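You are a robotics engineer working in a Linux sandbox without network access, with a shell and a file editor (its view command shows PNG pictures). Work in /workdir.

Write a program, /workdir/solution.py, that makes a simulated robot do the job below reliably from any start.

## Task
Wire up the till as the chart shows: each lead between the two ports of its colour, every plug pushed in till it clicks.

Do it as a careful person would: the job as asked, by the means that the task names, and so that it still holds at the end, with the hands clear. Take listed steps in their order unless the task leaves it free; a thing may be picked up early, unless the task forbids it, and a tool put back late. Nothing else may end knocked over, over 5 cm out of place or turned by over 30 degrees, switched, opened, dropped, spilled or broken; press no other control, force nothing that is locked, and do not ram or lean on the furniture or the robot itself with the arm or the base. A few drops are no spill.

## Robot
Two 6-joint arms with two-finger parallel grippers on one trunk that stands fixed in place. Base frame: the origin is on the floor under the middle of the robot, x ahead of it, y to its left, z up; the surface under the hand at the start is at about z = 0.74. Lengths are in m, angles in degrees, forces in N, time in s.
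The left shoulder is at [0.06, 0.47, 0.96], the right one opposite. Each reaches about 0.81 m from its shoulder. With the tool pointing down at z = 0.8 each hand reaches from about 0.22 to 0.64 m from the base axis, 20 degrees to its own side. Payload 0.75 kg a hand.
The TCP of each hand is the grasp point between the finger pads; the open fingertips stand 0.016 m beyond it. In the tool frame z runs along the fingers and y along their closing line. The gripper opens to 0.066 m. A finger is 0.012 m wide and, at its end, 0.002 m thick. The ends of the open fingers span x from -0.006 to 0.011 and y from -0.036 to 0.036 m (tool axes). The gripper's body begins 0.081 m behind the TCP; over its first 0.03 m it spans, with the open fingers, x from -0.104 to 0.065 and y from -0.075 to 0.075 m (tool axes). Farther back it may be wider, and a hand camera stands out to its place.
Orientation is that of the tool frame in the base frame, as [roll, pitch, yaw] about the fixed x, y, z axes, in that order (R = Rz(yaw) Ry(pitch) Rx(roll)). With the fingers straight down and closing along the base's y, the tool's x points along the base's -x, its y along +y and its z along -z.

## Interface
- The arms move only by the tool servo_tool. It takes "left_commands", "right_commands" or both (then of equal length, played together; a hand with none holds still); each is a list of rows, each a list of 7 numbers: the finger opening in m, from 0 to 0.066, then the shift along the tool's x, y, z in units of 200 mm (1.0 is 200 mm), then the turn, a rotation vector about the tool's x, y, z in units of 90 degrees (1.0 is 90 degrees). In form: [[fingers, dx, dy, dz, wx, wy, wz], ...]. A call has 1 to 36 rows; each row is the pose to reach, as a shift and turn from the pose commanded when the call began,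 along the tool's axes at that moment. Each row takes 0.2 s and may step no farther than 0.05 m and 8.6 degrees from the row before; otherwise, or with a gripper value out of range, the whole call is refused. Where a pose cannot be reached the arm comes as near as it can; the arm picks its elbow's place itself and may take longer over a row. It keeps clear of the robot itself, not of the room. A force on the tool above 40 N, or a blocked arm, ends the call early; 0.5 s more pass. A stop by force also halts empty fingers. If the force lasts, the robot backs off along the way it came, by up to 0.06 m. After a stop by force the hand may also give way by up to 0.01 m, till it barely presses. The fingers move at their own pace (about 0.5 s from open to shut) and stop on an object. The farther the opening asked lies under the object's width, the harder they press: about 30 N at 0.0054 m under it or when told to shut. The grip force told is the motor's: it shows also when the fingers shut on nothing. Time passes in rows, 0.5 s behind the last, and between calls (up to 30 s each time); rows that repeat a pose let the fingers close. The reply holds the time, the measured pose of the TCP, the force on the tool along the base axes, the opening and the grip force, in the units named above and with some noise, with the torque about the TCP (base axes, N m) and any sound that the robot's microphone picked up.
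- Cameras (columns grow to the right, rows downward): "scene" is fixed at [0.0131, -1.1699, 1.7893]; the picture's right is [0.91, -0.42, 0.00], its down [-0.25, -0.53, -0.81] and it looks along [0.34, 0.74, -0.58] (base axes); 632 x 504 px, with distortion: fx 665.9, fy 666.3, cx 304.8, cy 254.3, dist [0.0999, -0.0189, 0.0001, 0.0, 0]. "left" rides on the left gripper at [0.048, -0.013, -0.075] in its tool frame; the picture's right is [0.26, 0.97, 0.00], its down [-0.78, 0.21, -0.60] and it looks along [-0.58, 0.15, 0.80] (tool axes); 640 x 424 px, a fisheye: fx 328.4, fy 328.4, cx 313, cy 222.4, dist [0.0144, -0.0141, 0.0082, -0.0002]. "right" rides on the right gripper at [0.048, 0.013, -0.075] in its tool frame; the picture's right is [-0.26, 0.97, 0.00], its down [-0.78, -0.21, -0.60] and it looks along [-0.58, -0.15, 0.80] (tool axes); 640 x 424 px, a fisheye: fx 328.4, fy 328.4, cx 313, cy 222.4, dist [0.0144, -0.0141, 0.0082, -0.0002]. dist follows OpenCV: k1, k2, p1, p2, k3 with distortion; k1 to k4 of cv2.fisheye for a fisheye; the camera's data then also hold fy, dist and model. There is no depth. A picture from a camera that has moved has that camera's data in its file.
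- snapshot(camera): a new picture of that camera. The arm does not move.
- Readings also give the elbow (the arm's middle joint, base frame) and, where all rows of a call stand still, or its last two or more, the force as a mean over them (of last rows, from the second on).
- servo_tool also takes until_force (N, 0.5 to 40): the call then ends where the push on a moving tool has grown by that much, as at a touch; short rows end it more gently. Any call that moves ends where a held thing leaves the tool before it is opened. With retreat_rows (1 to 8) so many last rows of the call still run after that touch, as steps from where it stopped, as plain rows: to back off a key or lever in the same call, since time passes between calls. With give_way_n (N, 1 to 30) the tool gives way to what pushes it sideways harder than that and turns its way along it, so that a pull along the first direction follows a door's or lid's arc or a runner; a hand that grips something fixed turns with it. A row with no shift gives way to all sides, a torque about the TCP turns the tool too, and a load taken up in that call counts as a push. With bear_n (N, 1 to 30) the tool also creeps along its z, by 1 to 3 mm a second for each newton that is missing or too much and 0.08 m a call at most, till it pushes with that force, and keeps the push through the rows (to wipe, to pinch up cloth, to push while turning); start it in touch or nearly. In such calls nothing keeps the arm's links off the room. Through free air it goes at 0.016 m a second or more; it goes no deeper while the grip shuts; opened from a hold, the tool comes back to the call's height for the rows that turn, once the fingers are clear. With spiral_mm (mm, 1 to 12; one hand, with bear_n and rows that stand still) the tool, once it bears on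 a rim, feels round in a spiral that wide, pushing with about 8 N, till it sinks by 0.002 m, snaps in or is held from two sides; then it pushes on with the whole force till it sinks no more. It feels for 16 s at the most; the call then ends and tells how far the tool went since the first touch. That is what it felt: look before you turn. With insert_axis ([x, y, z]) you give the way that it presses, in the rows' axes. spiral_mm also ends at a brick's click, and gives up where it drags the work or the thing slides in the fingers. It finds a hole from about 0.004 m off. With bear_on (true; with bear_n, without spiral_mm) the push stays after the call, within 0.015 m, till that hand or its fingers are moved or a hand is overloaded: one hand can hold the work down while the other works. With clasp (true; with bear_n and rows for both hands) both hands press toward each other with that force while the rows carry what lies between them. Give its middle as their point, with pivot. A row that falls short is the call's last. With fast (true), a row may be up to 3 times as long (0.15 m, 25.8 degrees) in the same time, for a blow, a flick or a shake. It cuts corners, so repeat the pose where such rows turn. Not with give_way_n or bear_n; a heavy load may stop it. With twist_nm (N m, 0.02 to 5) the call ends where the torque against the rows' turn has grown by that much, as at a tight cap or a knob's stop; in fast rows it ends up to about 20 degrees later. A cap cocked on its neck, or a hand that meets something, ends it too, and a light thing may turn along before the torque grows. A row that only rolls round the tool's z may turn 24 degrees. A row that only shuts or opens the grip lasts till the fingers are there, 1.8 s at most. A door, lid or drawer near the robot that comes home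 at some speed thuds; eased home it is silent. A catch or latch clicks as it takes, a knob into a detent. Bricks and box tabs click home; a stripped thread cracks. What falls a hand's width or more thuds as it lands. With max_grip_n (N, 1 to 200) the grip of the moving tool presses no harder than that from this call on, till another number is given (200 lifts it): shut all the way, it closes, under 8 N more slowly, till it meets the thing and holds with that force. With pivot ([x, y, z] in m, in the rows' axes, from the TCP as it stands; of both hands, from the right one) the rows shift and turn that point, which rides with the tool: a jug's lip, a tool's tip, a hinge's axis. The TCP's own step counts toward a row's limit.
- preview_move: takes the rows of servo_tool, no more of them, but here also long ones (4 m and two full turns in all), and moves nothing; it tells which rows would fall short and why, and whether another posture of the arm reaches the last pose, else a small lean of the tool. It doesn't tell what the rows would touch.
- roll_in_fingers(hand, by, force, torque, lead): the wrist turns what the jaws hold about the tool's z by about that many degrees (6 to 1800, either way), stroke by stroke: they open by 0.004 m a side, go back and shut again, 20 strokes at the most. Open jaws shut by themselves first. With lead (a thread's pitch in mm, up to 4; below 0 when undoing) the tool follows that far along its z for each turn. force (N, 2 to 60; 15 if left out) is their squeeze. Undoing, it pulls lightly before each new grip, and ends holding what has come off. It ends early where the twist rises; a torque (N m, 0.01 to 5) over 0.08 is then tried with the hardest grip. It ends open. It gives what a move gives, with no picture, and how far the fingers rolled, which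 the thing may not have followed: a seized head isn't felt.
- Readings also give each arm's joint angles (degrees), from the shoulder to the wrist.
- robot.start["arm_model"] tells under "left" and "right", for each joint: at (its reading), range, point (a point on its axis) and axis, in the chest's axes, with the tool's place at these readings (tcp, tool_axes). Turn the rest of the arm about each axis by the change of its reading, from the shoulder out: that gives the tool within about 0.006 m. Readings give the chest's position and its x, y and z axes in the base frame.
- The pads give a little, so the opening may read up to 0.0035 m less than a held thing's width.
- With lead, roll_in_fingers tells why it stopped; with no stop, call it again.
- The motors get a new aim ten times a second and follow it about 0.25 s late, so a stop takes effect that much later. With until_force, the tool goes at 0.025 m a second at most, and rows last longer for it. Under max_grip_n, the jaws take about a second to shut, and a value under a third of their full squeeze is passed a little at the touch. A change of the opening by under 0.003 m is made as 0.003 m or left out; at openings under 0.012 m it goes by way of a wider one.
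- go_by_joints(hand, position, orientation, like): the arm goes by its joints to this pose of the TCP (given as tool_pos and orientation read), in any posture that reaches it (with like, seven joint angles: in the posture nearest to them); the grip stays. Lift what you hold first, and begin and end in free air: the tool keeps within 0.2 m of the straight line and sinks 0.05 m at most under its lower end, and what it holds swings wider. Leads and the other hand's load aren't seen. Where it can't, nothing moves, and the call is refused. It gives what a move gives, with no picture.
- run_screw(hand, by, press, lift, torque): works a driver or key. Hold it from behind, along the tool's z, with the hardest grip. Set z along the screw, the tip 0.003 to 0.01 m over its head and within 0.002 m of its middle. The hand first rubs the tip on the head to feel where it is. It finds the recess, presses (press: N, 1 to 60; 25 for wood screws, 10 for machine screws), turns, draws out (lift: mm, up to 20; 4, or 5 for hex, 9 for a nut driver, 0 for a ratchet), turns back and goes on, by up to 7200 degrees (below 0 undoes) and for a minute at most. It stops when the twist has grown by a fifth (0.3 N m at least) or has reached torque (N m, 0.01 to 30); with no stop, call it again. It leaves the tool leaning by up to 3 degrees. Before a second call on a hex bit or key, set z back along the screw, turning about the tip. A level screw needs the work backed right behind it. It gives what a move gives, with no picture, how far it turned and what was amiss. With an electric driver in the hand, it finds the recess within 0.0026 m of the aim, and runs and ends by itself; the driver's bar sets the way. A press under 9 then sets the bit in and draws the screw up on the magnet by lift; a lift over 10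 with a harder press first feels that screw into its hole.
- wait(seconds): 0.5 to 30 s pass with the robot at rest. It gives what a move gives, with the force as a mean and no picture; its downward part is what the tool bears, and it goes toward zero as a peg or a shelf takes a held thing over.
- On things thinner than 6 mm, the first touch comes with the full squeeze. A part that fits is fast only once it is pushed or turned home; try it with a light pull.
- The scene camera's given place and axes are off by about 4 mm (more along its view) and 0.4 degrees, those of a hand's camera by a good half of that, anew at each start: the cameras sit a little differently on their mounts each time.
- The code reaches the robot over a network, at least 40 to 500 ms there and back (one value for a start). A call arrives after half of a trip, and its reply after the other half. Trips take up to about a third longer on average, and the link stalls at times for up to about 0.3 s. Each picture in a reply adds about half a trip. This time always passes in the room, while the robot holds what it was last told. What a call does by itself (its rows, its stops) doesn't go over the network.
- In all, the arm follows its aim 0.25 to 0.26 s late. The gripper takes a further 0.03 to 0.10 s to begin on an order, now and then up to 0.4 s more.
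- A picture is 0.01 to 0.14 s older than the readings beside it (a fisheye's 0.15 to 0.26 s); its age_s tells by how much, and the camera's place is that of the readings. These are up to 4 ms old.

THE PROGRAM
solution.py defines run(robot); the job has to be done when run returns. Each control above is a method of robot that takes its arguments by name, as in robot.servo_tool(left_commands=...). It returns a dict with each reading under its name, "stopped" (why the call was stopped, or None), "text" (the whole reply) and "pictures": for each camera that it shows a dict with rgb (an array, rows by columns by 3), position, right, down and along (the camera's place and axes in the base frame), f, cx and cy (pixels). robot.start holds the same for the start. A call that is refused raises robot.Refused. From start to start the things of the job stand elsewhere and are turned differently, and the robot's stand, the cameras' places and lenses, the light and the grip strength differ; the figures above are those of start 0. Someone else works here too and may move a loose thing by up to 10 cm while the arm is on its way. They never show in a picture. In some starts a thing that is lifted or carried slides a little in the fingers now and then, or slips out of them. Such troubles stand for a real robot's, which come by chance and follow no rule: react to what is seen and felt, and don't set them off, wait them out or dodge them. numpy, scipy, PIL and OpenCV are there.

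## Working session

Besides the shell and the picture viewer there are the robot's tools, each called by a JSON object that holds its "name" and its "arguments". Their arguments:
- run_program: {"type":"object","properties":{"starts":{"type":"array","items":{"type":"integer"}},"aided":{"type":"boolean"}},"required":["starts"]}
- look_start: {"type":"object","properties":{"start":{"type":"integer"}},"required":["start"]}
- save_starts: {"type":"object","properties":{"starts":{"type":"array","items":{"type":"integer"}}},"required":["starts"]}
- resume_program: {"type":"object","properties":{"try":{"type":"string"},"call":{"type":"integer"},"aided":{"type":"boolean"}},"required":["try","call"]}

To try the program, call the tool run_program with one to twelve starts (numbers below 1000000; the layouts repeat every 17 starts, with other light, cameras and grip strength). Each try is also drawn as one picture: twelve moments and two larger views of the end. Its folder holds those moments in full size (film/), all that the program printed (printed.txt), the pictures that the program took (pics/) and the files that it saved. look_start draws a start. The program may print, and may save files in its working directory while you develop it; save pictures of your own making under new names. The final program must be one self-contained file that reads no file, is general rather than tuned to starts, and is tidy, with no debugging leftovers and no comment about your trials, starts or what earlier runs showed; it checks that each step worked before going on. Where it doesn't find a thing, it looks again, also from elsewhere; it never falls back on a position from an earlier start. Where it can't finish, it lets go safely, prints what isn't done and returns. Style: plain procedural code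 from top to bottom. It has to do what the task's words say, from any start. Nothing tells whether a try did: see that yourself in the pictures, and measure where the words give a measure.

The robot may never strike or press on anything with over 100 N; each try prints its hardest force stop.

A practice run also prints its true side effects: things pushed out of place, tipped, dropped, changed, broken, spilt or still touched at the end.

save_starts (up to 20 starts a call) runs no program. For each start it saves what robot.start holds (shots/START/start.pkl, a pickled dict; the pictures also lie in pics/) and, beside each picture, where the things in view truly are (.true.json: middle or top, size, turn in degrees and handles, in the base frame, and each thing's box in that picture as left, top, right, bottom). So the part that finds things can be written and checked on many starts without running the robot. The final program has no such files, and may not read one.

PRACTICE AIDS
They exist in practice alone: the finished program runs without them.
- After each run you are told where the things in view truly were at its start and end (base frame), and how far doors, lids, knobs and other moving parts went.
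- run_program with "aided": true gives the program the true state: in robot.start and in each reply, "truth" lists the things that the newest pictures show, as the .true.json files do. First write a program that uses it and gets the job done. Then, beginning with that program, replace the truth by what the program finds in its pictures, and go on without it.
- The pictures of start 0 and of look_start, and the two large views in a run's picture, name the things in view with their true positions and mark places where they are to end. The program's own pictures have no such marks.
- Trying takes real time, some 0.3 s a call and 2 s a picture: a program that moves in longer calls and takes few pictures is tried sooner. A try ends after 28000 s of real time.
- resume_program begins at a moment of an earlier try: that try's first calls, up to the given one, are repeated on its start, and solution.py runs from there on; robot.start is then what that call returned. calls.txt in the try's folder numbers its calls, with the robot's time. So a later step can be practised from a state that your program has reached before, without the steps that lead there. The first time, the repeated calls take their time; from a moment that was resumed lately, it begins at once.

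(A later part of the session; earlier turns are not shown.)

{"name": "run_program", "arguments": {"starts": [1,3,6], "aided": true}}

```text
start 1: the program ran to its end; ended at 932 s after 579 calls; force stops 0; side effects: none; picture: runs/025_start1/film.png
truly, at the start (base frame, m): yellow lead middle [0.332, 0.072, 0.743]; yellow plug middle [0.35, -0.076, 0.746], turned -160.0 degrees; yellow plug middle [0.394, -0.057, 0.746], turned -171.0 degrees; red lead middle [0.314, 0.183, 0.745]; red plug middle [0.271, 0.036, 0.747], turned 168.0 degrees; red plug middle [0.322, 0.048, 0.746], turned 171.0 degrees; blue lead middle [0.246, -0.268, 0.743]; blue plug middle [0.233, -0.124, 0.746], turned -5.0 degrees; blue plug middle [0.281, -0.128, 0.746], turned -5.0 degrees; green lead middle [0.406, -0.349, 0.743]; green plug middle [0.412, -0.204, 0.746], turned -12.0 degrees; green plug middle [0.459, -0.214, 0.746], turned -12.0 degrees; receipt printer middle [0.58, -0.01, 0.807], turned -90.0 degrees; till computer middle [0.602, -0.231, 0.868], turned -88.0 degrees; cash drawer middle [0.594, 0.224, 0.785], turned -85.0 degrees; counter scale middle [0.59, -0.486, 0.788], turned -91.0 degrees
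truly, at the end (base frame, m): yellow lead middle [0.332, 0.06, 0.758]; yellow plug middle [0.488, 0.036, 0.785], turned -87.0 degrees; yellow plug middle [0.446, 0.126, 0.785], turned -83.0 degrees; red lead middle [0.386, -0.077, 0.756]; red plug middle [0.369, -0.072, 0.749], turned -116.0 degrees; red plug middle [0.487, -0.235, 0.785], turned -89.0 degrees; blue lead middle [0.348, -0.116, 0.751]; blue plug middle [0.487, -0.065, 0.777], turned -84.0 degrees; blue plug middle [0.483, -0.165, 0.784], turned -89.0 degrees; green lead middle [0.367, -0.396, 0.76]; green plug middle [0.489, -0.306, 0.785], turned -85.0 degrees; green plug middle [0.475, -0.43, 0.785], turned -91.0 degrees; receipt printer middle [0.597, -0.011, 0.807], turned -89.0 degrees; till computer middle [0.602, -0.231, 0.868], turned -88.0 degrees; cash drawer middle [0.594, 0.224, 0.785], turned -85.0 degrees
 2: joint 2 at its end (1 is at the shoulder); short by 0.015 m and 0.0 degrees)']
Trying again: the right arm was held up.
   [561] !! stopped=None heard=None ['right hand out of reach, approached as far as the arm can: row 2 (row 2: joint 2 at its end (1 is at the shoulder); short by 0.012 m and 0.0 degrees)']
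Trying again: the right arm was held up.
   [563] !! stopped=None heard=None ['right hand out of reach, approached as far as the arm can: row 2 (row 2: joint 2 at its end (1 is at the shoulder); short by 0.011 m and 0.0 degrees)']
Trying again: the right arm was held up.
   [565] !! stopped=None heard=None ['right hand out of reach, approached as far as the arm can: row 2 (row 2: joint 2 at its end (1 is at the shoulder); short by 0.012 m and 2.0 degrees)']
Trying again: the right arm was held up.
   [567] !! stopped=None heard=None ['right hand out of reach, approached as far as the arm can: row 2 (row 2: joint 2 at its end (1 is at the shoulder); short by 0.012 m and 3.0 degrees)']
Trying again: the right arm was held up.
   [569] !! stopped=None heard=None ['right hand out of reach, approached as far as the arm can: row 2 (row 2: joint 2 at its end (1 is at the shoulder); short by 0.012 m and 3.0 degrees)']
Trying again: the right arm was held up.
   [571] !! stopped=None heard=None ['right hand out of reach, approached as far as the arm can: row 2 (row 2: joint 2 at its end (1 is at the shoulder); short by 0.012 m and 3.0 degrees)']
Trying again: the right arm was held up.
   [573] !! stopped=None heard=None ['right hand out of reach, approached as far as the arm can: row 2 (row 2: joint 2 at its end (1 is at the shoulder); short by 0.01 m and 3.0 degrees)']
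Trying again: the right arm was held up.
   [575] !! stopped=None heard=None ['right hand out of reach, approached as far as the arm can: row 2 (row 2: joint 2 at its end (1 is at the shoulder); short by 0.01 m and 3.0 degrees)']
Trying again: the right arm was held up.
   [577] !! stopped=None heard=None ['right hand out of reach, approached as far as the arm can: row 2 (row 2: joint 2 at its end (1 is at the shoulder); short by 0.01 m and 3.0 degrees)']
Trying again: the right arm was held up.
   [579] !! stopped=None heard=None ['right hand out of reach, approached as far as the arm can: row 2 (row 2: joint 2 at its end (1 is at the shoulder); short by 0.008 m and 0.0 degrees)']
The hands could not be cleared: the right arm was held up.
Not done: the red port of the printer has no plug.

start 3: the program ran to its end; ended at 1188 s after 665 calls; force stops 0; side effects: none; picture: runs/025_start3/film.png
truly, at the start (base frame, m): yellow lead middle [0.423, 0.2, 0.743]; yellow plug middle [0.371, 0.068, 0.746], turned 158.0 degrees; yellow plug middle [0.416, 0.05, 0.746], turned 158.0 degrees; red lead middle [0.299, 0.12, 0.743]; red plug middle [0.28, -0.024, 0.746], turned -178.0 degrees; red plug middle [0.328, -0.022, 0.746], turned -178.0 degrees; blue lead middle [0.264, -0.337, 0.743]; blue plug middle [0.281, -0.194, 0.746], turned -16.0 degrees; blue plug middle [0.327, -0.207, 0.746], turned -16.0 degrees; green lead middle [0.377, -0.237, 0.743]; green plug middle [0.304, -0.111, 0.746], turned 18.0 degrees; green plug middle [0.35, -0.096, 0.746], turned 18.0 degrees; till computer middle [0.599, -0.146, 0.868], turned -88.0 degrees; receipt printer middle [0.562, 0.084, 0.807], turned -90.0 degrees; cash drawer middle [0.6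, 0.324, 0.785], turned -88.0 degrees
truly, at the end (base frame, m): yellow lead middle [0.356, 0.244, 0.759]; yellow plug middle [0.476, 0.14, 0.785], turned -92.0 degrees; yellow plug middle [0.447, 0.233, 0.785], turned -87.0 degrees; red lead middle [0.351, -0.033, 0.76]; red plug middle [0.482, -0.149, 0.785], turned -89.0 degrees; red plug middle [0.476, 0.089, 0.785], turned -90.0 degrees; blue lead middle [0.335, -0.029, 0.761]; blue plug middle [0.47, 0.04, 0.786], turned -93.0 degrees; blue plug middle [0.477, -0.08, 0.785], turned -87.0 degrees; green lead middle [0.385, -0.325, 0.76]; green plug middle [0.485, -0.221, 0.785], turned -85.0 degrees; green plug middle [0.508, -0.334, 0.785], turned -93.0 degrees; cash drawer middle [0.6, 0.324, 0.785], turned -88.0 degrees; counter scale middle [0.622, -0.393, 0.788], turned -92.0 degrees
, 19.0, 90), ([0.477, -0.08, 0.785], -87.0, 89)]
   [591] !! stopped=None heard=None ["right hand out of reach, approached as far as the arm can: row 3 (row 3: the arm would meet the robot's body; short by 0.005 m and 1.0 degrees)"]
Trying again: the right arm was held up.
[593] t=1071.5 pick blue [221.3 -95.3 744.1] [ -0.6  -0.8 108.6] left t-20 l20 a3 s8 -> None 6.5
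[596]    sight -> blue [221.7 -99.1 745.3] [ -2.    1.1 109.3] rim 0.082 [([0.222, -0.097, 0.746], 19.0, 90), ([0.477, -0.08, 0.785], -87.0, 89)]
[598]    sight -> blue [222.3 -98.1 746.6] [ -0.5  -1.1 107.9] rim 0.089 [([0.222, -0.097, 0.746], 19.0, 90), ([0.477, -0.08, 0.785], -87.0, 89)]
[605]    check_load -> True [ 4.6  0.1 16.3] tilt -23.0 side False firm True w 0.016
[605]    pick -> [ 4.6  0.1 16.3] tilt -23.0 side False firm True w 0.016
[605] t=1096.7 lay_down [ 4.6  0.1 16.3] tilt -23.0 side False firm True w 0.016
[612]    lay_down -> ['blue [329.7 115.8 744.1] [-3.1  2.5 61.4]']
[612] t=1110.8 pick blue [329.7 115.8 744.1] [-3.1  2.5 61.4] left t25 l0 a-4 s14 -> printer 0.0
[614]    sight -> blue [331.2 118.8 744.9] [ 0.3 -1.  61.6] rim 0.078 [([0.33, 0.118, 0.746], -29.0, 90), ([0.477, -0.081, 0.785], -86.0, 90)]
[616]    sight -> blue [331.2 119.1 745.1] [ 1.6 -1.9 61.7] rim 0.077 [([0.33, 0.118, 0.746], -29.0, 90), ([0.477, -0.081, 0.785], -86.0, 90)]
[623]    check_load -> True [-1.3  0.6 18.1] tilt 21.2 side False firm True w 0.016
[623]    pick -> [-1.3  0.6 18.1] tilt 21.2 side False firm True w 0.016
[623] t=1128.2 plug_in left printer blue room 16
[626]    check_load -> True [-0.5  0.1 16.2] tilt 22.9 side False firm True w 0.016
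[626]    check_port -> True [479.5  39.2 785.4] [ 0.   0.  -4.1] tip [-42.9  -1.    5.9]
[628]    check_load -> True [-0.2 -0.  15.7] tilt 23.4 side False firm True w 0.016
[628]    check_port -> True [479.6  39.1 785.5] [ 0.   0.  -4.4] tip [-27.8   0.8   0.8]
[642]    TOUCH printer blue left -3.8,-0.0,0.5(0.3) -2.7,-0.0,-0.2(0.2) -2.4,-0.2,-0.0(-0.7) -1.4,-0.2,-0.6(0.8) -0.7,-0.7,-0.8(0.8) 0.2,-0.1,-0.3(0.4) 0.6,-0.4,0.1(0.5) 1.0,-0.7,-0.0(-0.1) 1.2,-0.8,-0.0(-1.5) 1.4,-0.8,-0.1(2.8) => None
[658]    PRESS printer blue left 1.4(2/1) 1.5(2/4) 1.9(2/-2) 3.1(2/7) 3.9(-0/10) 4.0(5/7) 4.2(5/10) 5.0(5/6) 5.2(10/7) 5.8(8/10) 6.9(7/10) 8.6(4/11) 10.3(6/7) 11.1(12/11) 11.5(12/11) 16.1(7/9) [16.1  0.7  0.4] [6. 3. 3.] [9. 2. 2.] 23 => partly in
          TRUE depth 2.3 y 2.0 z 0.786 plug yaw -5.0 tilt 88 dev [0.583, 0.087] -1.0
[664]    plug_in -> True

start 6: the program ran to its end; ended at 1054 s after 559 calls; force stops 4, the hardest at 50 N; side effects: none; picture: runs/025_start6/film.png
truly, at the start (base frame, m): yellow lead middle [0.475, 0.273, 0.743]; yellow plug middle [0.433, 0.132, 0.746], turned 173.0 degrees; yellow plug middle [0.48, 0.126, 0.746], turned 173.0 degrees; red lead middle [0.274, 0.239, 0.743]; red plug middle [0.303, 0.097, 0.746], turned -159.0 degrees; red plug middle [0.348, 0.114, 0.746], turned -159.0 degrees; blue lead middle [0.386, -0.149, 0.744]; blue plug middle [0.449, -0.019, 0.746], turned -35.0 degrees; blue plug middle [0.489, -0.047, 0.746], turned -35.0 degrees; green lead middle [0.427, -0.162, 0.744]; green plug middle [0.33, -0.055, 0.747], turned 34.0 degrees; green plug middle [0.366, -0.03, 0.747], turned 33.0 degrees; receipt printer middle [0.619, 0.083, 0.807], turned -93.0 degrees; till computer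 middle [0.645, -0.144, 0.868], turned -91.0 degrees; cash drawer middle [0.69, 0.348, 0.785], turned -80.0 degrees
truly, at the end (base frame, m): yellow lead middle [0.431, 0.181, 0.748]; yellow plug middle [0.548, 0.127, 0.785], turned -88.0 degrees; yellow plug middle [0.507, 0.094, 0.746], turned -167.0 degrees; red lead middle [0.406, -0.031, 0.759]; red plug middle [0.529, -0.142, 0.785], turned -92.0 degrees; red plug middle [0.545, 0.076, 0.784], turned -86.0 degrees; blue lead middle [0.375, -0.084, 0.755]; blue plug middle [0.423, 0.082, 0.747], turned -64.0 degrees; blue plug middle [0.525, -0.076, 0.784], turned -81.0 degrees; green lead middle [0.424, -0.241, 0.771]; green plug middle [0.528, -0.213, 0.785], turned -89.0 degrees; green plug middle [0.531, -0.34, 0.786], turned -100.0 degrees; receipt printer middle [0.655, 0.082, 0.807], turned -87.0 degrees; till computer middle [0.645, -0.144, 0.868], turned -91.0 degrees; cash drawer middle [0.69, 0.348, 0.785], turned -80.0 degrees; counter scale middle [0.642, -0.41, 0.788], turned -97.0 degrees
] rim 0.081 [([0.425, 0.079, 0.747], -67.0, 87), ([0.525, -0.076, 0.785], -81.0, 90)]
[521]    sight -> blue [431.2  77.8 746.3] [ 1.5 -0.4 23.2] rim 0.076 [([0.425, 0.079, 0.747], -67.0, 87), ([0.525, -0.076, 0.785], -81.0, 90)]
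[528]    check_load -> True [-0.3  0.4 13. ] tilt 26.8 side False firm True w 0.0158
[528]    pick -> [-0.3  0.4 13. ] tilt 26.8 side False firm True w 0.0158
[528] t=999.6 plug_in left printer blue room 8
[531]    check_load -> True [-0.6  0.5 13.5] tilt 26.0 side False firm True w 0.0158
[531]    check_port -> False [538.7  38.  785.6] [ 0.   0.  -5.4] tip [-41.   -0.7   4.6]
Trying again: the blue port of the printer is not where it was.
[531] t=1004.6 lay_down [-0.6  0.5 13.5] tilt 26.0 side False firm True w 0.0158
[538]    lay_down -> ['yellow [513.5  93.  746.7] [  2.    0.5 -77.5]', 'blue [428.3  80.  745.2] [-4.9 -0.7 25.5]']
[538] t=1016.7 pick blue [428.3  80.  745.2] [-4.9 -0.7 25.5] left t25 l0 a-4 s14 -> printer 0.0
[540]    sight -> blue [426.7  80.6 746.5] [ 1.3  0.5 25.7] rim 0.080 [([0.42, 0.082, 0.747], -64.0, 87), ([0.525, -0.076, 0.785], -81.0, 91)]
[542]    sight -> blue [426.8  80.8 746.5] [ 1.3 -0.2 25.9] rim 0.078 [([0.42, 0.082, 0.747], -64.0, 87), ([0.525, -0.076, 0.785], -81.0, 91)]
[549]    check_load -> True [-1.4  0.4 13.7] tilt 26.3 side False firm True w 0.0158
[549]    pick -> [-1.4  0.4 13.7] tilt 26.3 side False firm True w 0.0158
[549] t=1035.5 plug_in left printer blue room 8
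[552]    check_load -> True [-1.5  0.4 13.8] tilt 25.8 side False firm True w 0.0158
[552]    check_port -> False [538.7  38.  785.6] [ 0.   0.  -5.4] tip [-41.   -1.4   5.3]
Trying again: the blue port of the printer is not where it was.
[552] t=1040.8 lay_down [-1.5  0.4 13.8] tilt 25.8 side False firm True w 0.0158
[559]    lay_down -> ['yellow [513.2  92.9 746.6] [  1.2  -0.1 -77.9]', 'blue [430.3  79.7 745.5] [-3.8  0.2 25.6]']
Traceback (most recent call last):
  File "solution.py", line 1348, in run
    try: main(Rec(robot))
         ~~~~^^^^^^^^^^^^
  File "solution.py", line 1443, in main
    def main(robot): job(robot)
                     ~~~^^^^^^^
  File "solution.py", line 1314, in job
    wire_up(robot)
    ~~~~~~~^^^^^^^
  File "solution.py", line 1300, in wire_up
    plug, grip = next_plug(robot, rounds)
                 ~~~~~~~~~^^^^^^^^^^^^^^^
  File "solution.py", line 1441, in next_plug
    if BUDGET[0]<0: raise SystemError('budget')
                    ^^^^^^^^^^^^^^^^^^^^^^^^^^^
SystemError: budget
```

```bash
cd /workdir; ls; ls runs | tail -20; wc -l src/*.py dev/*.py | tail -70
```

```text
__pycache__
dev
out
pics
runs
shots
solution.py
src
start0
008_start0
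009_start0
010_start0
011_start0
012_start0
013_start0
014_start0
015_start0
016_start0
017_start0
018_start0
019_start0
020_start0
021_start0
022_start0
023_start0
024_start0
025_start1
025_start3
025_start6
    29 dev/e1.py
    14 dev/e10.py
    11 dev/e11.py
    15 dev/e12.py
    11 dev/e13.py
    17 dev/e14.py
    23 dev/e15.py
    10 dev/e16.py
    30 dev/e2.py
    58 dev/e3.py
    17 dev/e4.py
    13 dev/e5.py
    25 dev/e6.py
    12 dev/e7.py
    12 dev/e8.py
     9 dev/e9.py
    15 dev/err0.py
     6 dev/full.py
    40 dev/geo.py
    24 dev/kin.py
    17 dev/lib.py
    15 dev/mont.py
    25 dev/rec.py
    13 dev/sheet.py
    16 dev/t1.py
     8 dev/t10.py
    10 dev/t11.py
    11 dev/t12.py
    21 dev/t13.py
    18 dev/t14.py
    25 dev/t15.py
    22 dev/t16.py
    15 dev/t17.py
    26 dev/t18.py
     6 dev/t19.py
    16 dev/t2.py
     4 dev/t20.py
     6 dev/t21.py
    18 dev/t22.py
     8 dev/t23.py
     7 dev/t24.py
    15 dev/t25.py
    13 dev/t26.py
    16 dev/t27.py
    17 dev/t28.py
    10 dev/t29.py
    30 dev/t3.py
    10 dev/t30.py
     8 dev/t31.py
     7 dev/t32.py
    13 dev/t33.py
    11 dev/t34.py
    28 dev/t35.py
    47 dev/t36.py
    27 dev/t37.py
    16 dev/t38.py
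    20 dev/t39.py
    80 dev/t4.py
    20 dev/t40.py
    16 dev/t5.py
    32 dev/t6.py
    99 dev/t7.py
    12 dev/t8.py
    14 dev/t9.py
    74 dev/trace.py
    41 dev/vis.py
    13 dev/x.py
   106 dev/x_old.py
    10 dev/zoom.py
  2996 total
```

```bash
cd /workdir; cat src/a_head.py src/c_motion.py src/d_world.py
```

```text
"""Wire up the till: each of the four leads goes between the two ports of its colour."""
import itertools

import cv2
import numpy as np
from scipy import ndimage
from scipy.optimize import least_squares
from scipy.spatial.transform import Rotation

HANDS = ("left", "right")
COLOURS = ("yellow", "red", "blue", "green")
TABLE_Z = 0.74
PORT_Z = 0.7853
RAD = np.pi / 180

# A plug's frame lies in the middle of its body: x toward the tip, y across its wide side.
BODY = {"yellow": (0.015, 0.0085, 0.0065), "red": (0.015, 0.0065, 0.0065),
        "blue": (0.015, 0.0085, 0.0065), "green": (0.015, 0.0105, 0.0065)}
TIP = {"yellow": 0.013, "red": 0.010, "blue": 0.009, "green": 0.009}
ROUNDING = 0.0023
BOOT = (0.010, 0.0046, 0.003)  # length, radius at the body, radius at the cord

# A port's frame lies in the middle of its coloured plate: x into the device, z up.
PLATE = (0.01485, 0.01085, 0.0036)  # half width, half height, corner radius
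HOLE = {"yellow": (0.0073, 0.0054, 0.0002), "red": (0.0038, 0.0039, 0.0037),
        "blue": (0.0073, 0.0037, 0.0002), "green": (0.0084, 0.0038, 0.0002)}

# The devices from left to right, as on the chart. Ports: how far left of the middle of the face they lie.
# Boxes: from and to behind the face, half width, top.
DEVICES = {"cash drawer": {"ports": {"yellow": -0.085}, "boxes": [(0, 0.285, 0.125, 0.83)]},
           "printer": {"ports": {"yellow": 0.05, "red": 0.0, "blue": -0.05},
                       "boxes": [(0, 0.18, 0.08, 0.825), (0.032, 0.15, 0.066, 0.865)]},
           "till": {"ports": {"blue": 0.07, "red": 0.0, "green": -0.07},
                    "boxes": [(0, 0.2, 0.12, 0.822), (0.115, 0.2, 0.12, 1.0)]},
           "scale": {"ports": {"green": 0.055}, "boxes": [(0, 0.2, 0.105, 0.836)]}}
DECK = (0.166, 0.833)  # front edge and top of the deck that carries the arms

WOOD = np.array([130.0, 104.0, 72.0])
HUE = {"yellow": (41, 66, 0.55), "red": (-18, 13, 0.42),  # from, to, least saturation
       "blue": (205, 240, 0.42), "green": (110, 165, 0.36)}
TINT = {"yellow": (0, 1, -1.2), "red": (1, -1.15, 0), "blue": (-0.5, -0.5, 1), "green": (-1, 1, 0)}

# By how much each joint reads beyond its aim after turning up, and after turning down.
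LAG = np.array([[-0.14, -0.55, -0.42, -0.04, -0.05, -0.1], [0.14, 1.55, 0.4, 0.04, 0.22, 0.1]]) * RAD
STIFFNESS = np.array([170, 200, 370, 75, 160, 20])  # N m per radian
JOINT_RANGE = np.array([[-170, -100, 28, -110, 10, -168], [170, 67, 170, 110, 122, 168]])

PAD = np.array([0.003, 0.0, 0.012])  # the spot between the fingertips that holds a plug, in the tool's frame
FINGER_EDGE = np.array([[-0.031, 0.0076, -0.06], [0, 0, 0.016]])  # the far edge of a shut finger, as the camera sees it
MARGIN = 5
SIDE = {"left": 1, "right": -1}
ORDER = ("yellow", "green", "red", "blue")

# Where the left hand looks from (x, y, z, heading, tilt); the right hand's posts are their mirror images.
POSTS = [(0.28, 0.03, 0.96, 0, -10), (0.31, 0.02, 0.88, -10, 20), (0.33, -0.02, 0.93, 60, 0),
         (0.33, 0.28, 0.93, -60, 0), (0.31, 0.28, 0.88, 10, 20), (0.28, 0.25, 0.96, 0, -10),
         (0.3, 0.15, 0.9, 0, 25), (0.3, 0.36, 0.92, 20, 10), (0.26, 0.15, 0.93, 30, -20), (0.33, 0.14, 0.9, -30, 0)]
# Where the tip is aimed across a port, try after try.
AIM_OFFSETS = [(0, 0), (0, 0), (0, 0.0012), (0, -0.0012), (0.0012, 0), (-0.0012, 0), (0, 0.0022), (0, -0.0022)]

ARM = {}
FACES = {}  # each device's face, as a frame like that of a port
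PORTS = [{"device": name, "colour": colour, "offset": offset, "wired": False, "tries": 0}
         for name, device in DEVICES.items() for colour, offset in device["ports"].items()]
LOOSE = {colour: [] for colour in COLOURS}  # the plugs on the table, the latest seen first
CELL = 0.002
GRID = np.stack(np.meshgrid(np.arange(0.1, 0.7, CELL), np.arange(-0.6, 0.6, CELL), TABLE_Z + 0.002, indexing="ij"), -1)[:, :, 0]
CORDS = np.zeros(GRID.shape[:2], int)  # for each cell of the table: 0, or the number of the colour lying there
MISSES = []  # grips that have failed, with the pose of the plug
HEARD = []


# ---------------------------------------------------------------- geometry

def rot_x(a):
    c, s = np.cos(a), np.sin(a)
    return np.array([[1, 0, 0], [0, c, -s], [0, s, c]])


def rot_y(a):
    c, s = np.cos(a), np.sin(a)
    return np.array([[c, 0, s], [0, 1, 0], [-s, 0, c]])


def rot_z(a):
    c, s = np.cos(a), np.sin(a)
    return np.array([[c, -s, 0], [s, c, 0], [0, 0, 1]])


def frame(place=(0, 0, 0), turn=np.eye(3)):
    pose = np.eye(4)
    pose[:3, :3], pose[:3, 3] = turn, place
    return pose


def twist_frame(twist):
    return frame(twist[:3], cv2.Rodrigues(np.array(twist[3:], float))[0])


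def frame_twist(pose):
    return np.r_[pose[:3, 3], Rotation.from_matrix(pose[:3, :3]).as_rotvec()]


def inverse(pose):
    return frame(-pose[:3, 3] @ pose[:3, :3], pose[:3, :3].T)


def shifted(pose, shift):
    """The pose moved along the base axes."""
    return frame(pose[:3, 3] + shift, pose[:3, :3])


def apply(pose, points):
    return points @ pose[:3, :3].T + pose[:3, 3]


def heading(pose):
    return np.arctan2(pose[1, 0], pose[0, 0])


def gap(a, b):
    return np.linalg.norm(a[:3, 3] - b[:3, 3])


def unit(v):
    return v / (np.linalg.norm(v, axis=-1, keepdims=True) + 1e-12)


# ---------------------------------------------------------------- the arms' kinematics

def read_pose(reply, hand):
    turn = Rotation.from_euler("xyz", reply[hand + "_orientation"], degrees=True)
    return frame(reply[hand + "_tool_pos"], turn.as_matrix())


def camera_pose(picture):
    u, _, v = np.linalg.svd(np.array([picture["right"], picture["down"], picture["along"]]).T)
    return frame(picture["position"], u @ v)


def set_up_arm(start, hand):
    model = start["arm_model"][hand]
    shoulder, elbow, wrist = np.array(model["point"])[[1, 3, 5]]
    upper = elbow - shoulder
    arm = ARM[hand] = {
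        "sign": np.sign(model["axis"][0][2]),
        "shoulder": shoulder + start["chest position"],
        "upper": np.linalg.norm(upper),
        "fore": np.linalg.norm(wrist - elbow),
        "tool": np.linalg.norm(model["tcp"] - wrist),
        "crank": np.arctan2(np.hypot(*upper[:2]), upper[2]) - model["at"][1] * RAD,
        "errors": np.zeros(17),
        "gain": wood_gain(start["pictures"][hand]["rgb"]),
        "opening": 0.066,
        "width": 0.066,
        "load": None,
        "aim": read_pose(start, hand),
        "way": np.ones(6)}
    arm["mount"] = inverse(arm["aim"]) @ camera_pose(start["pictures"][hand])
    arm["joints"] = joints_for(hand, arm["aim"])


def pose_for(hand, q):
    arm = ARM[hand]
    s, turn = arm["sign"], rot_z(arm["sign"] * q[0])
    place = arm["shoulder"] + (turn @ rot_y(q[1] + arm["crank"]))[:, 2] * arm["upper"]
    turn = turn @ rot_y(q[1] + q[2])
    place = place + turn[:, 2] * arm["fore"]
    turn = turn @ rot_z(s * q[3]) @ rot_y(q[4]) @ rot_z(s * q[5])
    return frame(place + turn[:, 2] * arm["tool"], turn)


def joints_for(hand, pose):
    """Joint angles with the elbow up; beyond its reach the arm is stretched toward the pose."""
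    arm = ARM[hand]
    s, a, b = arm["sign"], arm["upper"], arm["fore"]
    wrist = pose[:3, 3] - pose[:3, 2] * arm["tool"] - arm["shoulder"]
    waist = np.arctan2(wrist[1], wrist[0])
    bend = np.arccos(np.clip((wrist @ wrist - a * a - b * b) / (2 * a * b), -1, 1))
    lean = np.arctan2(np.hypot(*wrist[:2]), wrist[2]) - np.arctan2(b * np.sin(bend), a + b * np.cos(bend))
    m = (rot_z(waist) @ rot_y(lean + bend)).T @ pose[:3, :3]
    return np.array([s * waist, lean - arm["crank"], bend + arm["crank"], s * np.arctan2(m[1, 2], m[0, 2]),
                     np.arccos(np.clip(m[2, 2], -1, 1)), s * np.arctan2(m[2, 1], -m[2, 0])])


def base_error(hand, errors):
    shoulder = frame(ARM[hand]["shoulder"])
    return shoulder @ twist_frame(np.r_[errors[12:], 0]) @ inverse(shoulder)


def true_tool(hand, q=None, errors=None):
    """Where the tool really is at these readings. The errors: 6 joint offsets, 6 of the camera's mount, 5 of the base."""
    q = ARM[hand]["joints"] if q is None else q
    errors = ARM[hand]["errors"] if errors is None else errors
    return base_error(hand, errors) @ pose_for(hand, q + errors[:6])


def true_camera(hand, q, errors=None):
    errors = ARM[hand]["errors"] if errors is None else errors
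    return true_tool(hand, q, errors) @ ARM[hand]["mount"] @ twist_frame(errors[6:12])


def jacobian(hand, point):
    """How a point in the tool's frame moves with each joint."""
    q = ARM[hand]["joints"]
    return np.array([apply(true_tool(hand, q + d), point) - apply(true_tool(hand), point) for d in np.eye(6) * 1e-5]).T / 1e-5


def readings_for(hand, pose):
    """What the joints read when the tool really is at this pose."""
    errors = ARM[hand]["errors"]
    return joints_for(hand, inverse(base_error(hand, errors)) @ pose) - errors[:6]


# ---------------------------------------------------------------- moving

def tool_turn(yaw, tilt, lean=0.0):
    """The fingers point down and by the tilt toward the heading; the camera looks that way from behind them."""
    return rot_z(yaw) @ rot_x(lean) @ rot_y(np.pi - tilt)


def backed(pose, distance):
    return pose @ frame((0, 0, -distance))


def joint_room(q):
    """By how many degrees the joints stay within their working range; below zero they do not."""
    return min((q / RAD - JOINT_RANGE[0]).min(), (JOINT_RANGE[1] - q / RAD).min())


def between(a, b, step, turn):
    """Poses along the straight way from a to b, b included."""
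    way = frame_twist(inverse(a) @ b)
    count = int(max(1, np.ceil(np.linalg.norm(way[:3]) / step), np.ceil(np.linalg.norm(way[3:]) / turn)))
    return [a @ twist_frame(way * k / count) for k in range(1, count + 1)]


def swing(a, b):
    """Readings along the way on which every joint turns evenly."""
    count = int(np.ceil(abs((b - a) * [1.3, 1.3, 1, 0.8, 0.8, 0.7]).max() / (4 * RAD))) + 1
    return [a + (b - a) * k / count for k in range(1, count + 1)]


def listen(reply):
    HEARD.append(str(reply.get("heard", "")))
    return reply


def trailing(arm, q):
    """By how much the joints read beyond their aims at this posture; the shoulder's share grows with the reach."""
    reach = arm["upper"] * np.sin(q[1] + arm["crank"]) + arm["fore"] * np.sin(q[1] + q[2])
    return np.where(arm["way"] > 0, *LAG) * [1, reach / 0.43, 1, 1, 1, 1]


def send(robot, hand, aims, **options):
    """Gives the motors these aims one after the other, in as many rows and calls as that takes."""
    arm = ARM[hand]
    aims = [pose for a, b in zip([arm["aim"]] + aims, aims) for pose in between(a, b, 0.047, 8 * RAD)]
    for first in range(0, len(aims), 36):
        part = aims[first:first + 36]
        ways = [frame_twist(inverse(arm["aim"]) @ aim) for aim in part]
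        rows = [[float(v) for v in (arm["opening"], *way[:3] / 0.2, *way[3:] / (np.pi / 2))] for way in ways]
        reply = listen(robot.servo_tool(**{hand + "_commands": rows}, **options))
        arm["joints"], arm["width"] = joints_for(hand, read_pose(reply, hand)), reply[hand + "_gripper_width"]
        arm["force"] = np.array(reply.get(hand + "_mean force", reply[hand + "_ft_force"]))
        if "the measured one" in reply["text"]:
            arm["aim"] = read_pose(reply, hand)
        elif reply["stopped"] or "out of reach" in reply["text"]:
            arm["aim"] = pose_for(hand, arm["joints"] - trailing(arm, arm["joints"]))
        else:
            arm["aim"] = part[-1]
            continue
        raise RuntimeError(f"the {hand} arm was held up")


def follow(robot, hand, path):
    """Takes the joints through these readings. Each joint trails its aim by its friction, so the aim runs ahead."""
    arm = ARM[hand]
    aim, last, turned, aims = joints_for(hand, arm["aim"]), arm["joints"], arm["joints"], []
    for q in path:
        moves = abs(q - last) > 0.03 * RAD
        turned = np.where(moves & (np.sign(q - last) != arm["way"]), last, turned)
        arm["way"] = np.where(moves, np.sign(q - last), arm["way"])
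        aim = np.where(moves, q - trailing(arm, q), aim)
        last = np.where(moves, q, last)
        aims.append(pose_for(hand, aim))
    send(robot, hand, aims + aims[-1:] * 2)
    # A joint that has just slid some way tells where its aim really is.
    slid = (arm["joints"] - turned) * arm["way"] > 0.3 * RAD
    arm["aim"] = pose_for(hand, np.where(slid, arm["joints"] - trailing(arm, arm["joints"]), aim))


def go_straight(robot, hand, *poses, step=0.02):
    stops = [true_tool(hand), *poses]
    follow(robot, hand, [readings_for(hand, pose) for a, b in zip(stops, stops[1:]) for pose in between(a, b, step, 6 * RAD)])


def step_aim(robot, hand, step, rows=3):
    send(robot, hand, [pose_for(hand, joints_for(hand, ARM[hand]["aim"]) + step)] * rows)


def nudge(robot, hand, pose):
    """A small step: the aim moves by what is missing, and through most of the play of a joint that has to turn back."""
    arm = ARM[hand]
    step = readings_for(hand, pose) - arm["joints"]
    back = (step * arm["way"] < 0) & (abs(step) > np.array([0.08, 0.1, 0.12, 0.6, 0.4, 0.6]) * RAD)
    arm["way"] = np.where(back, -arm["way"], arm["way"])
    step_aim(robot, hand, step + 0.7 * back * arm["way"] * (LAG[1] - LAG[0]))


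def ease_off(robot, hand):
    """Takes the push off the tool without moving it."""
    arm = ARM[hand]
    send(robot, hand, [pose_for(hand, arm["joints"] - trailing(arm, arm["joints"]))] * 2)


def set_fingers(robot, hand, opening):
    ARM[hand]["opening"] = opening
    send(robot, hand, [ARM[hand]["aim"]] * 5)


def look(robot, hand):
    return make_view(hand, listen(robot.snapshot(camera=hand))["pictures"][hand])


# ---------------------------------------------------------------- what stands where

def port_pose(port):
    return FACES[port["device"]] @ frame((0, port["offset"], 0))


def note_port(port, pose):
    FACES[port["device"]] = frame(pose[:3, 3], rot_z(heading(pose))) @ frame((0, -port["offset"], 0))


def empty_ports(colour):
    return [port for port in PORTS if port["colour"] == colour and not port["wired"]]


def seated(port):
    """The pose of a plug that is home in this port."""
    return port_pose(port) @ frame((-BODY[port["colour"]][0], 0, 0))


def plug_box(colour, pose):
    length = BODY[colour][0] + (TIP[colour] + BOOT[0]) / 2
    return pose @ frame(((TIP[colour] - BOOT[0]) / 2, 0, 0)), (length, *BODY[colour][1:])


def device_boxes():
    return [(face @ frame(((front + back) / 2, 0, top - 0.2 - PORT_Z)), ((back - front) / 2, half, 0.2))
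            for name, face in FACES.items() for front, back, half, top in DEVICES[name]["boxes"]]


def obstacles(loose=()):
    """The boxes to keep clear of: the deck, the devices, the plugs in them and these loose plugs."""
    boxes = [(frame((DECK[0] - 0.5, 0, DECK[1] - 0.02)), (0.5, 1.0, 0.02))] + device_boxes()
    boxes += [plug_box(port["colour"], seated(port)) for port in PORTS if port["wired"]]
    return boxes + [plug_box(plug["colour"], plug["pose"]) for plug in loose]


def clearance(points, boxes):
    into = np.array([inverse(pose) for pose, _ in boxes])
    local = points @ into[:, :3, :3].transpose(0, 2, 1) + into[:, None, :3, 3]
    return box_distance(local, np.array([half for _, half in boxes])[:, None], 0).min()


def hand_points(opening):
    """Points on the outside of the gripper in the tool's frame: 56 on the fingers, beginning with the corners of their tips."""
    fingers = [(x, side * (opening / 2 + y), 0.016 - t) for t in (0, 0.008, 0.016, 0.03, 0.045, 0.06, 0.075)
               for x in (-min(0.002 + 0.42 * t, 0.029), min(0.008 + 0.35 * t, 0.029)) for y in (0, min(0.002 + 0.42 * t, 0.028))
               for side in (-1, 1)]
    rail = itertools.product((-0.024, 0.022), np.linspace(-0.075, 0.075, 7), (-0.08, -0.1))
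    far_block = itertools.product((-0.104, -0.065), (-0.023, 0.023), (-0.098, -0.138))
    camera = itertools.product((0.04, 0.065), (-0.025, 0.025), (-0.068, -0.09))
    wrist = itertools.product((-0.03, 0.03), (-0.03, 0.03), (-0.13, -0.17, -0.21))
    return np.array([*fingers, *rail, *far_block, *camera, *wrist])


def cords_at(points):
    cells = np.round((points[..., :2] - GRID[0, 0, :2]) / CELL).astype(int).clip(0, np.array(CORDS.shape) - 1)
    return CORDS[cells[..., 0], cells[..., 1]]


def on_open_table(view, plug):
    """False for what only seems to lie on the table: a spot inside a device, or one behind a plug that is home."""
    eye, place = view["camera"][:3, 3], plug["pose"][:3, 3]
    homes = [seated(port)[:3, 3] for port in PORTS if port["wired"] and port["colour"] == plug["colour"]]
    return (clearance(place[None], obstacles()[:1] + device_boxes()) > 0
            and all(np.linalg.norm(np.cross(home - eye, unit(place - eye))) > 0.012 for home in homes))


def is_gone(view, plug):
    """Whether a near view shows bare table where the plug was."""
    shape = plug_look(view, plug["colour"], plug["pose"])[2]
    bare = view["wood"] & ~view["mask"][plug["colour"]]
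    return gap(plug["pose"], view["camera"]) < 0.31 and shape.sum() > 50 and bare[shape].mean() > 0.8


def take_in(view):
    """Brings the loose plugs and the map of the cords up to date. Gives the plugs that the view shows."""
    shown, bodies = [], np.zeros(view["wood"].shape, bool)
    for colour in COLOURS:
        seen = [plug for plug in find_plugs(view, colour) if on_open_table(view, plug)]
        seen.sort(key=lambda plug: -plug["merit"])
        known = [plug for plug in LOOSE[colour] if not is_gone(view, plug)]
        LOOSE[colour] = []
        for plug in [plug for plug in seen if gap(plug["pose"], view["camera"]) < 0.31] + known + seen:
            apart = all(gap(plug["pose"], other["pose"]) > 0.013 for other in LOOSE[colour])
            if apart and len(LOOSE[colour]) < len(empty_ports(colour)):
                LOOSE[colour].append(plug)
        for plug in LOOSE[colour]:
            bodies |= ndimage.binary_dilation(plug_look(view, colour, plug["pose"])[2], iterations=4)
        shown += seen
    local = apply(inverse(view["camera"]), GRID)
    pixels, near = to_pixels(view["lens"], local), np.linalg.norm(local, axis=-1) < 0.31
    CORDS[near & (sample(view["wood"] | bodies, pixels) > 0.5)] = 0
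    for number, colour in enumerate(COLOURS, 1):
        CORDS[near & (sample(view["mask"][colour] & ~bodies, pixels) > 0.5)] = number
    return shown


def place_devices(marks, views):
    """Sets the devices' faces from the ports among the landmarks. False if they do not add up to the chart."""
    places = {}
    for colour in COLOURS:
        found = sorted((mark for mark in marks if mark["kind"] == ("port", colour)), key=lambda mark: -len(mark["sights"]))
        found = [mark_place(mark) for mark in found]
        pair = found[:1] + [place for place in found if np.linalg.norm(place - found[0]) > 0.04][:1]
        if len(pair) < 2:
            return False
        for port, place in zip(empty_ports(colour), sorted(pair, key=lambda place: -place[1])):
            places[port["device"], colour] = place
    for name, device in DEVICES.items():
        spots = np.array([places[name, colour] for colour in device["ports"]])
        offsets = np.array(list(device["ports"].values()))
        if len(spots) > 1:
            yaw = np.arctan2(spots[-1, 0] - spots[0, 0], spots[0, 1] - spots[-1, 1])
        else:
            poses = [(gap(pose, view["camera"]), pose) for view in views for pose in find_ports(view, *device["ports"])
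                     if np.linalg.norm(pose[:3, 3] - spots[0]) < 0.03]
            yaw = np.average([heading(pose) for _, pose in poses], weights=[far ** -4 for far, _ in poses]) if poses else 0.0
        middles = spots - offsets[:, None] * rot_z(yaw)[:, 1]
        if np.ptp(middles, axis=0).max() > 0.012:
            return False
        FACES[name] = frame([*middles.mean(axis=0)[:2], PORT_Z], rot_z(yaw))
    return True


# ---------------------------------------------------------------- routes

def post(hand, x, y, z, yaw, tilt):
    """A pose given for the left hand in metres and degrees, mirrored for the right one."""
    return frame((x, y * SIDE[hand], z), tool_turn(yaw * SIDE[hand] * RAD, tilt * RAD))


def route_margin(hand, path):
    """How far (m) the gripper stays off things along these readings."""
    points, boxes = hand_points(max(ARM[hand]["opening"], ARM[hand]["width"])), obstacles()
    points = np.vstack([points, PAD + [[-0.028, 0, 0.012], [0.025, 0, 0]]]) if ARM[hand]["opening"] == 0 else points
    places = [apply(true_tool(hand, q), points) for q in path]
    return min(min(clearance(place, boxes), place[:, 2].min() - TABLE_Z - 0.02) for place in places)


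def travel(robot, hand, goal):
    """Goes through free air by the lowest route that keeps clear of things."""
    arm, here = ARM[hand], true_tool(hand)
    last = readings_for(hand, goal)
    enough = min(0.025, route_margin(hand, [arm["joints"]]), route_margin(hand, [last])) - 0.003
    routes = []
    for inward, up in ((0, 0), (0, 0.025), (0.4, 0.025), (0, 0.06), (0.6, 0.06), (1, 0.11), (1, 0.17)):
        vias = [shifted(pose, (inward * (0.31 - pose[0, 3]), 0, np.clip(0.82 + up - pose[2, 3], 0, up))) for pose in (here, goal)]
        stops = [arm["joints"]] + [readings_for(hand, via) for via in vias if up] + [last]
        path = [q for a, b in zip(stops, stops[1:]) for q in swing(a, b)]
        routes.append((route_margin(hand, path), path))
        if routes[-1][0] >= enough and all(joint_room(q) > -3 for q in stops[1:]):
            break
    else:
        margin, path = max(routes, key=lambda route: route[0])
        if margin < min(0, enough):
            raise RuntimeError(f"the {hand} arm has no free route")
    follow(robot, hand, path)


def take_turn(robot, hand):
    """Parks the other arm, so that this one has the table to itself."""
    other = HANDS[1 - HANDS.index(hand)]
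    parked = post(other, 0.28, 0.46, 1.0, 0, 0)
    if gap(true_tool(other), parked) > 0.05:
        travel(robot, other, parked)
```

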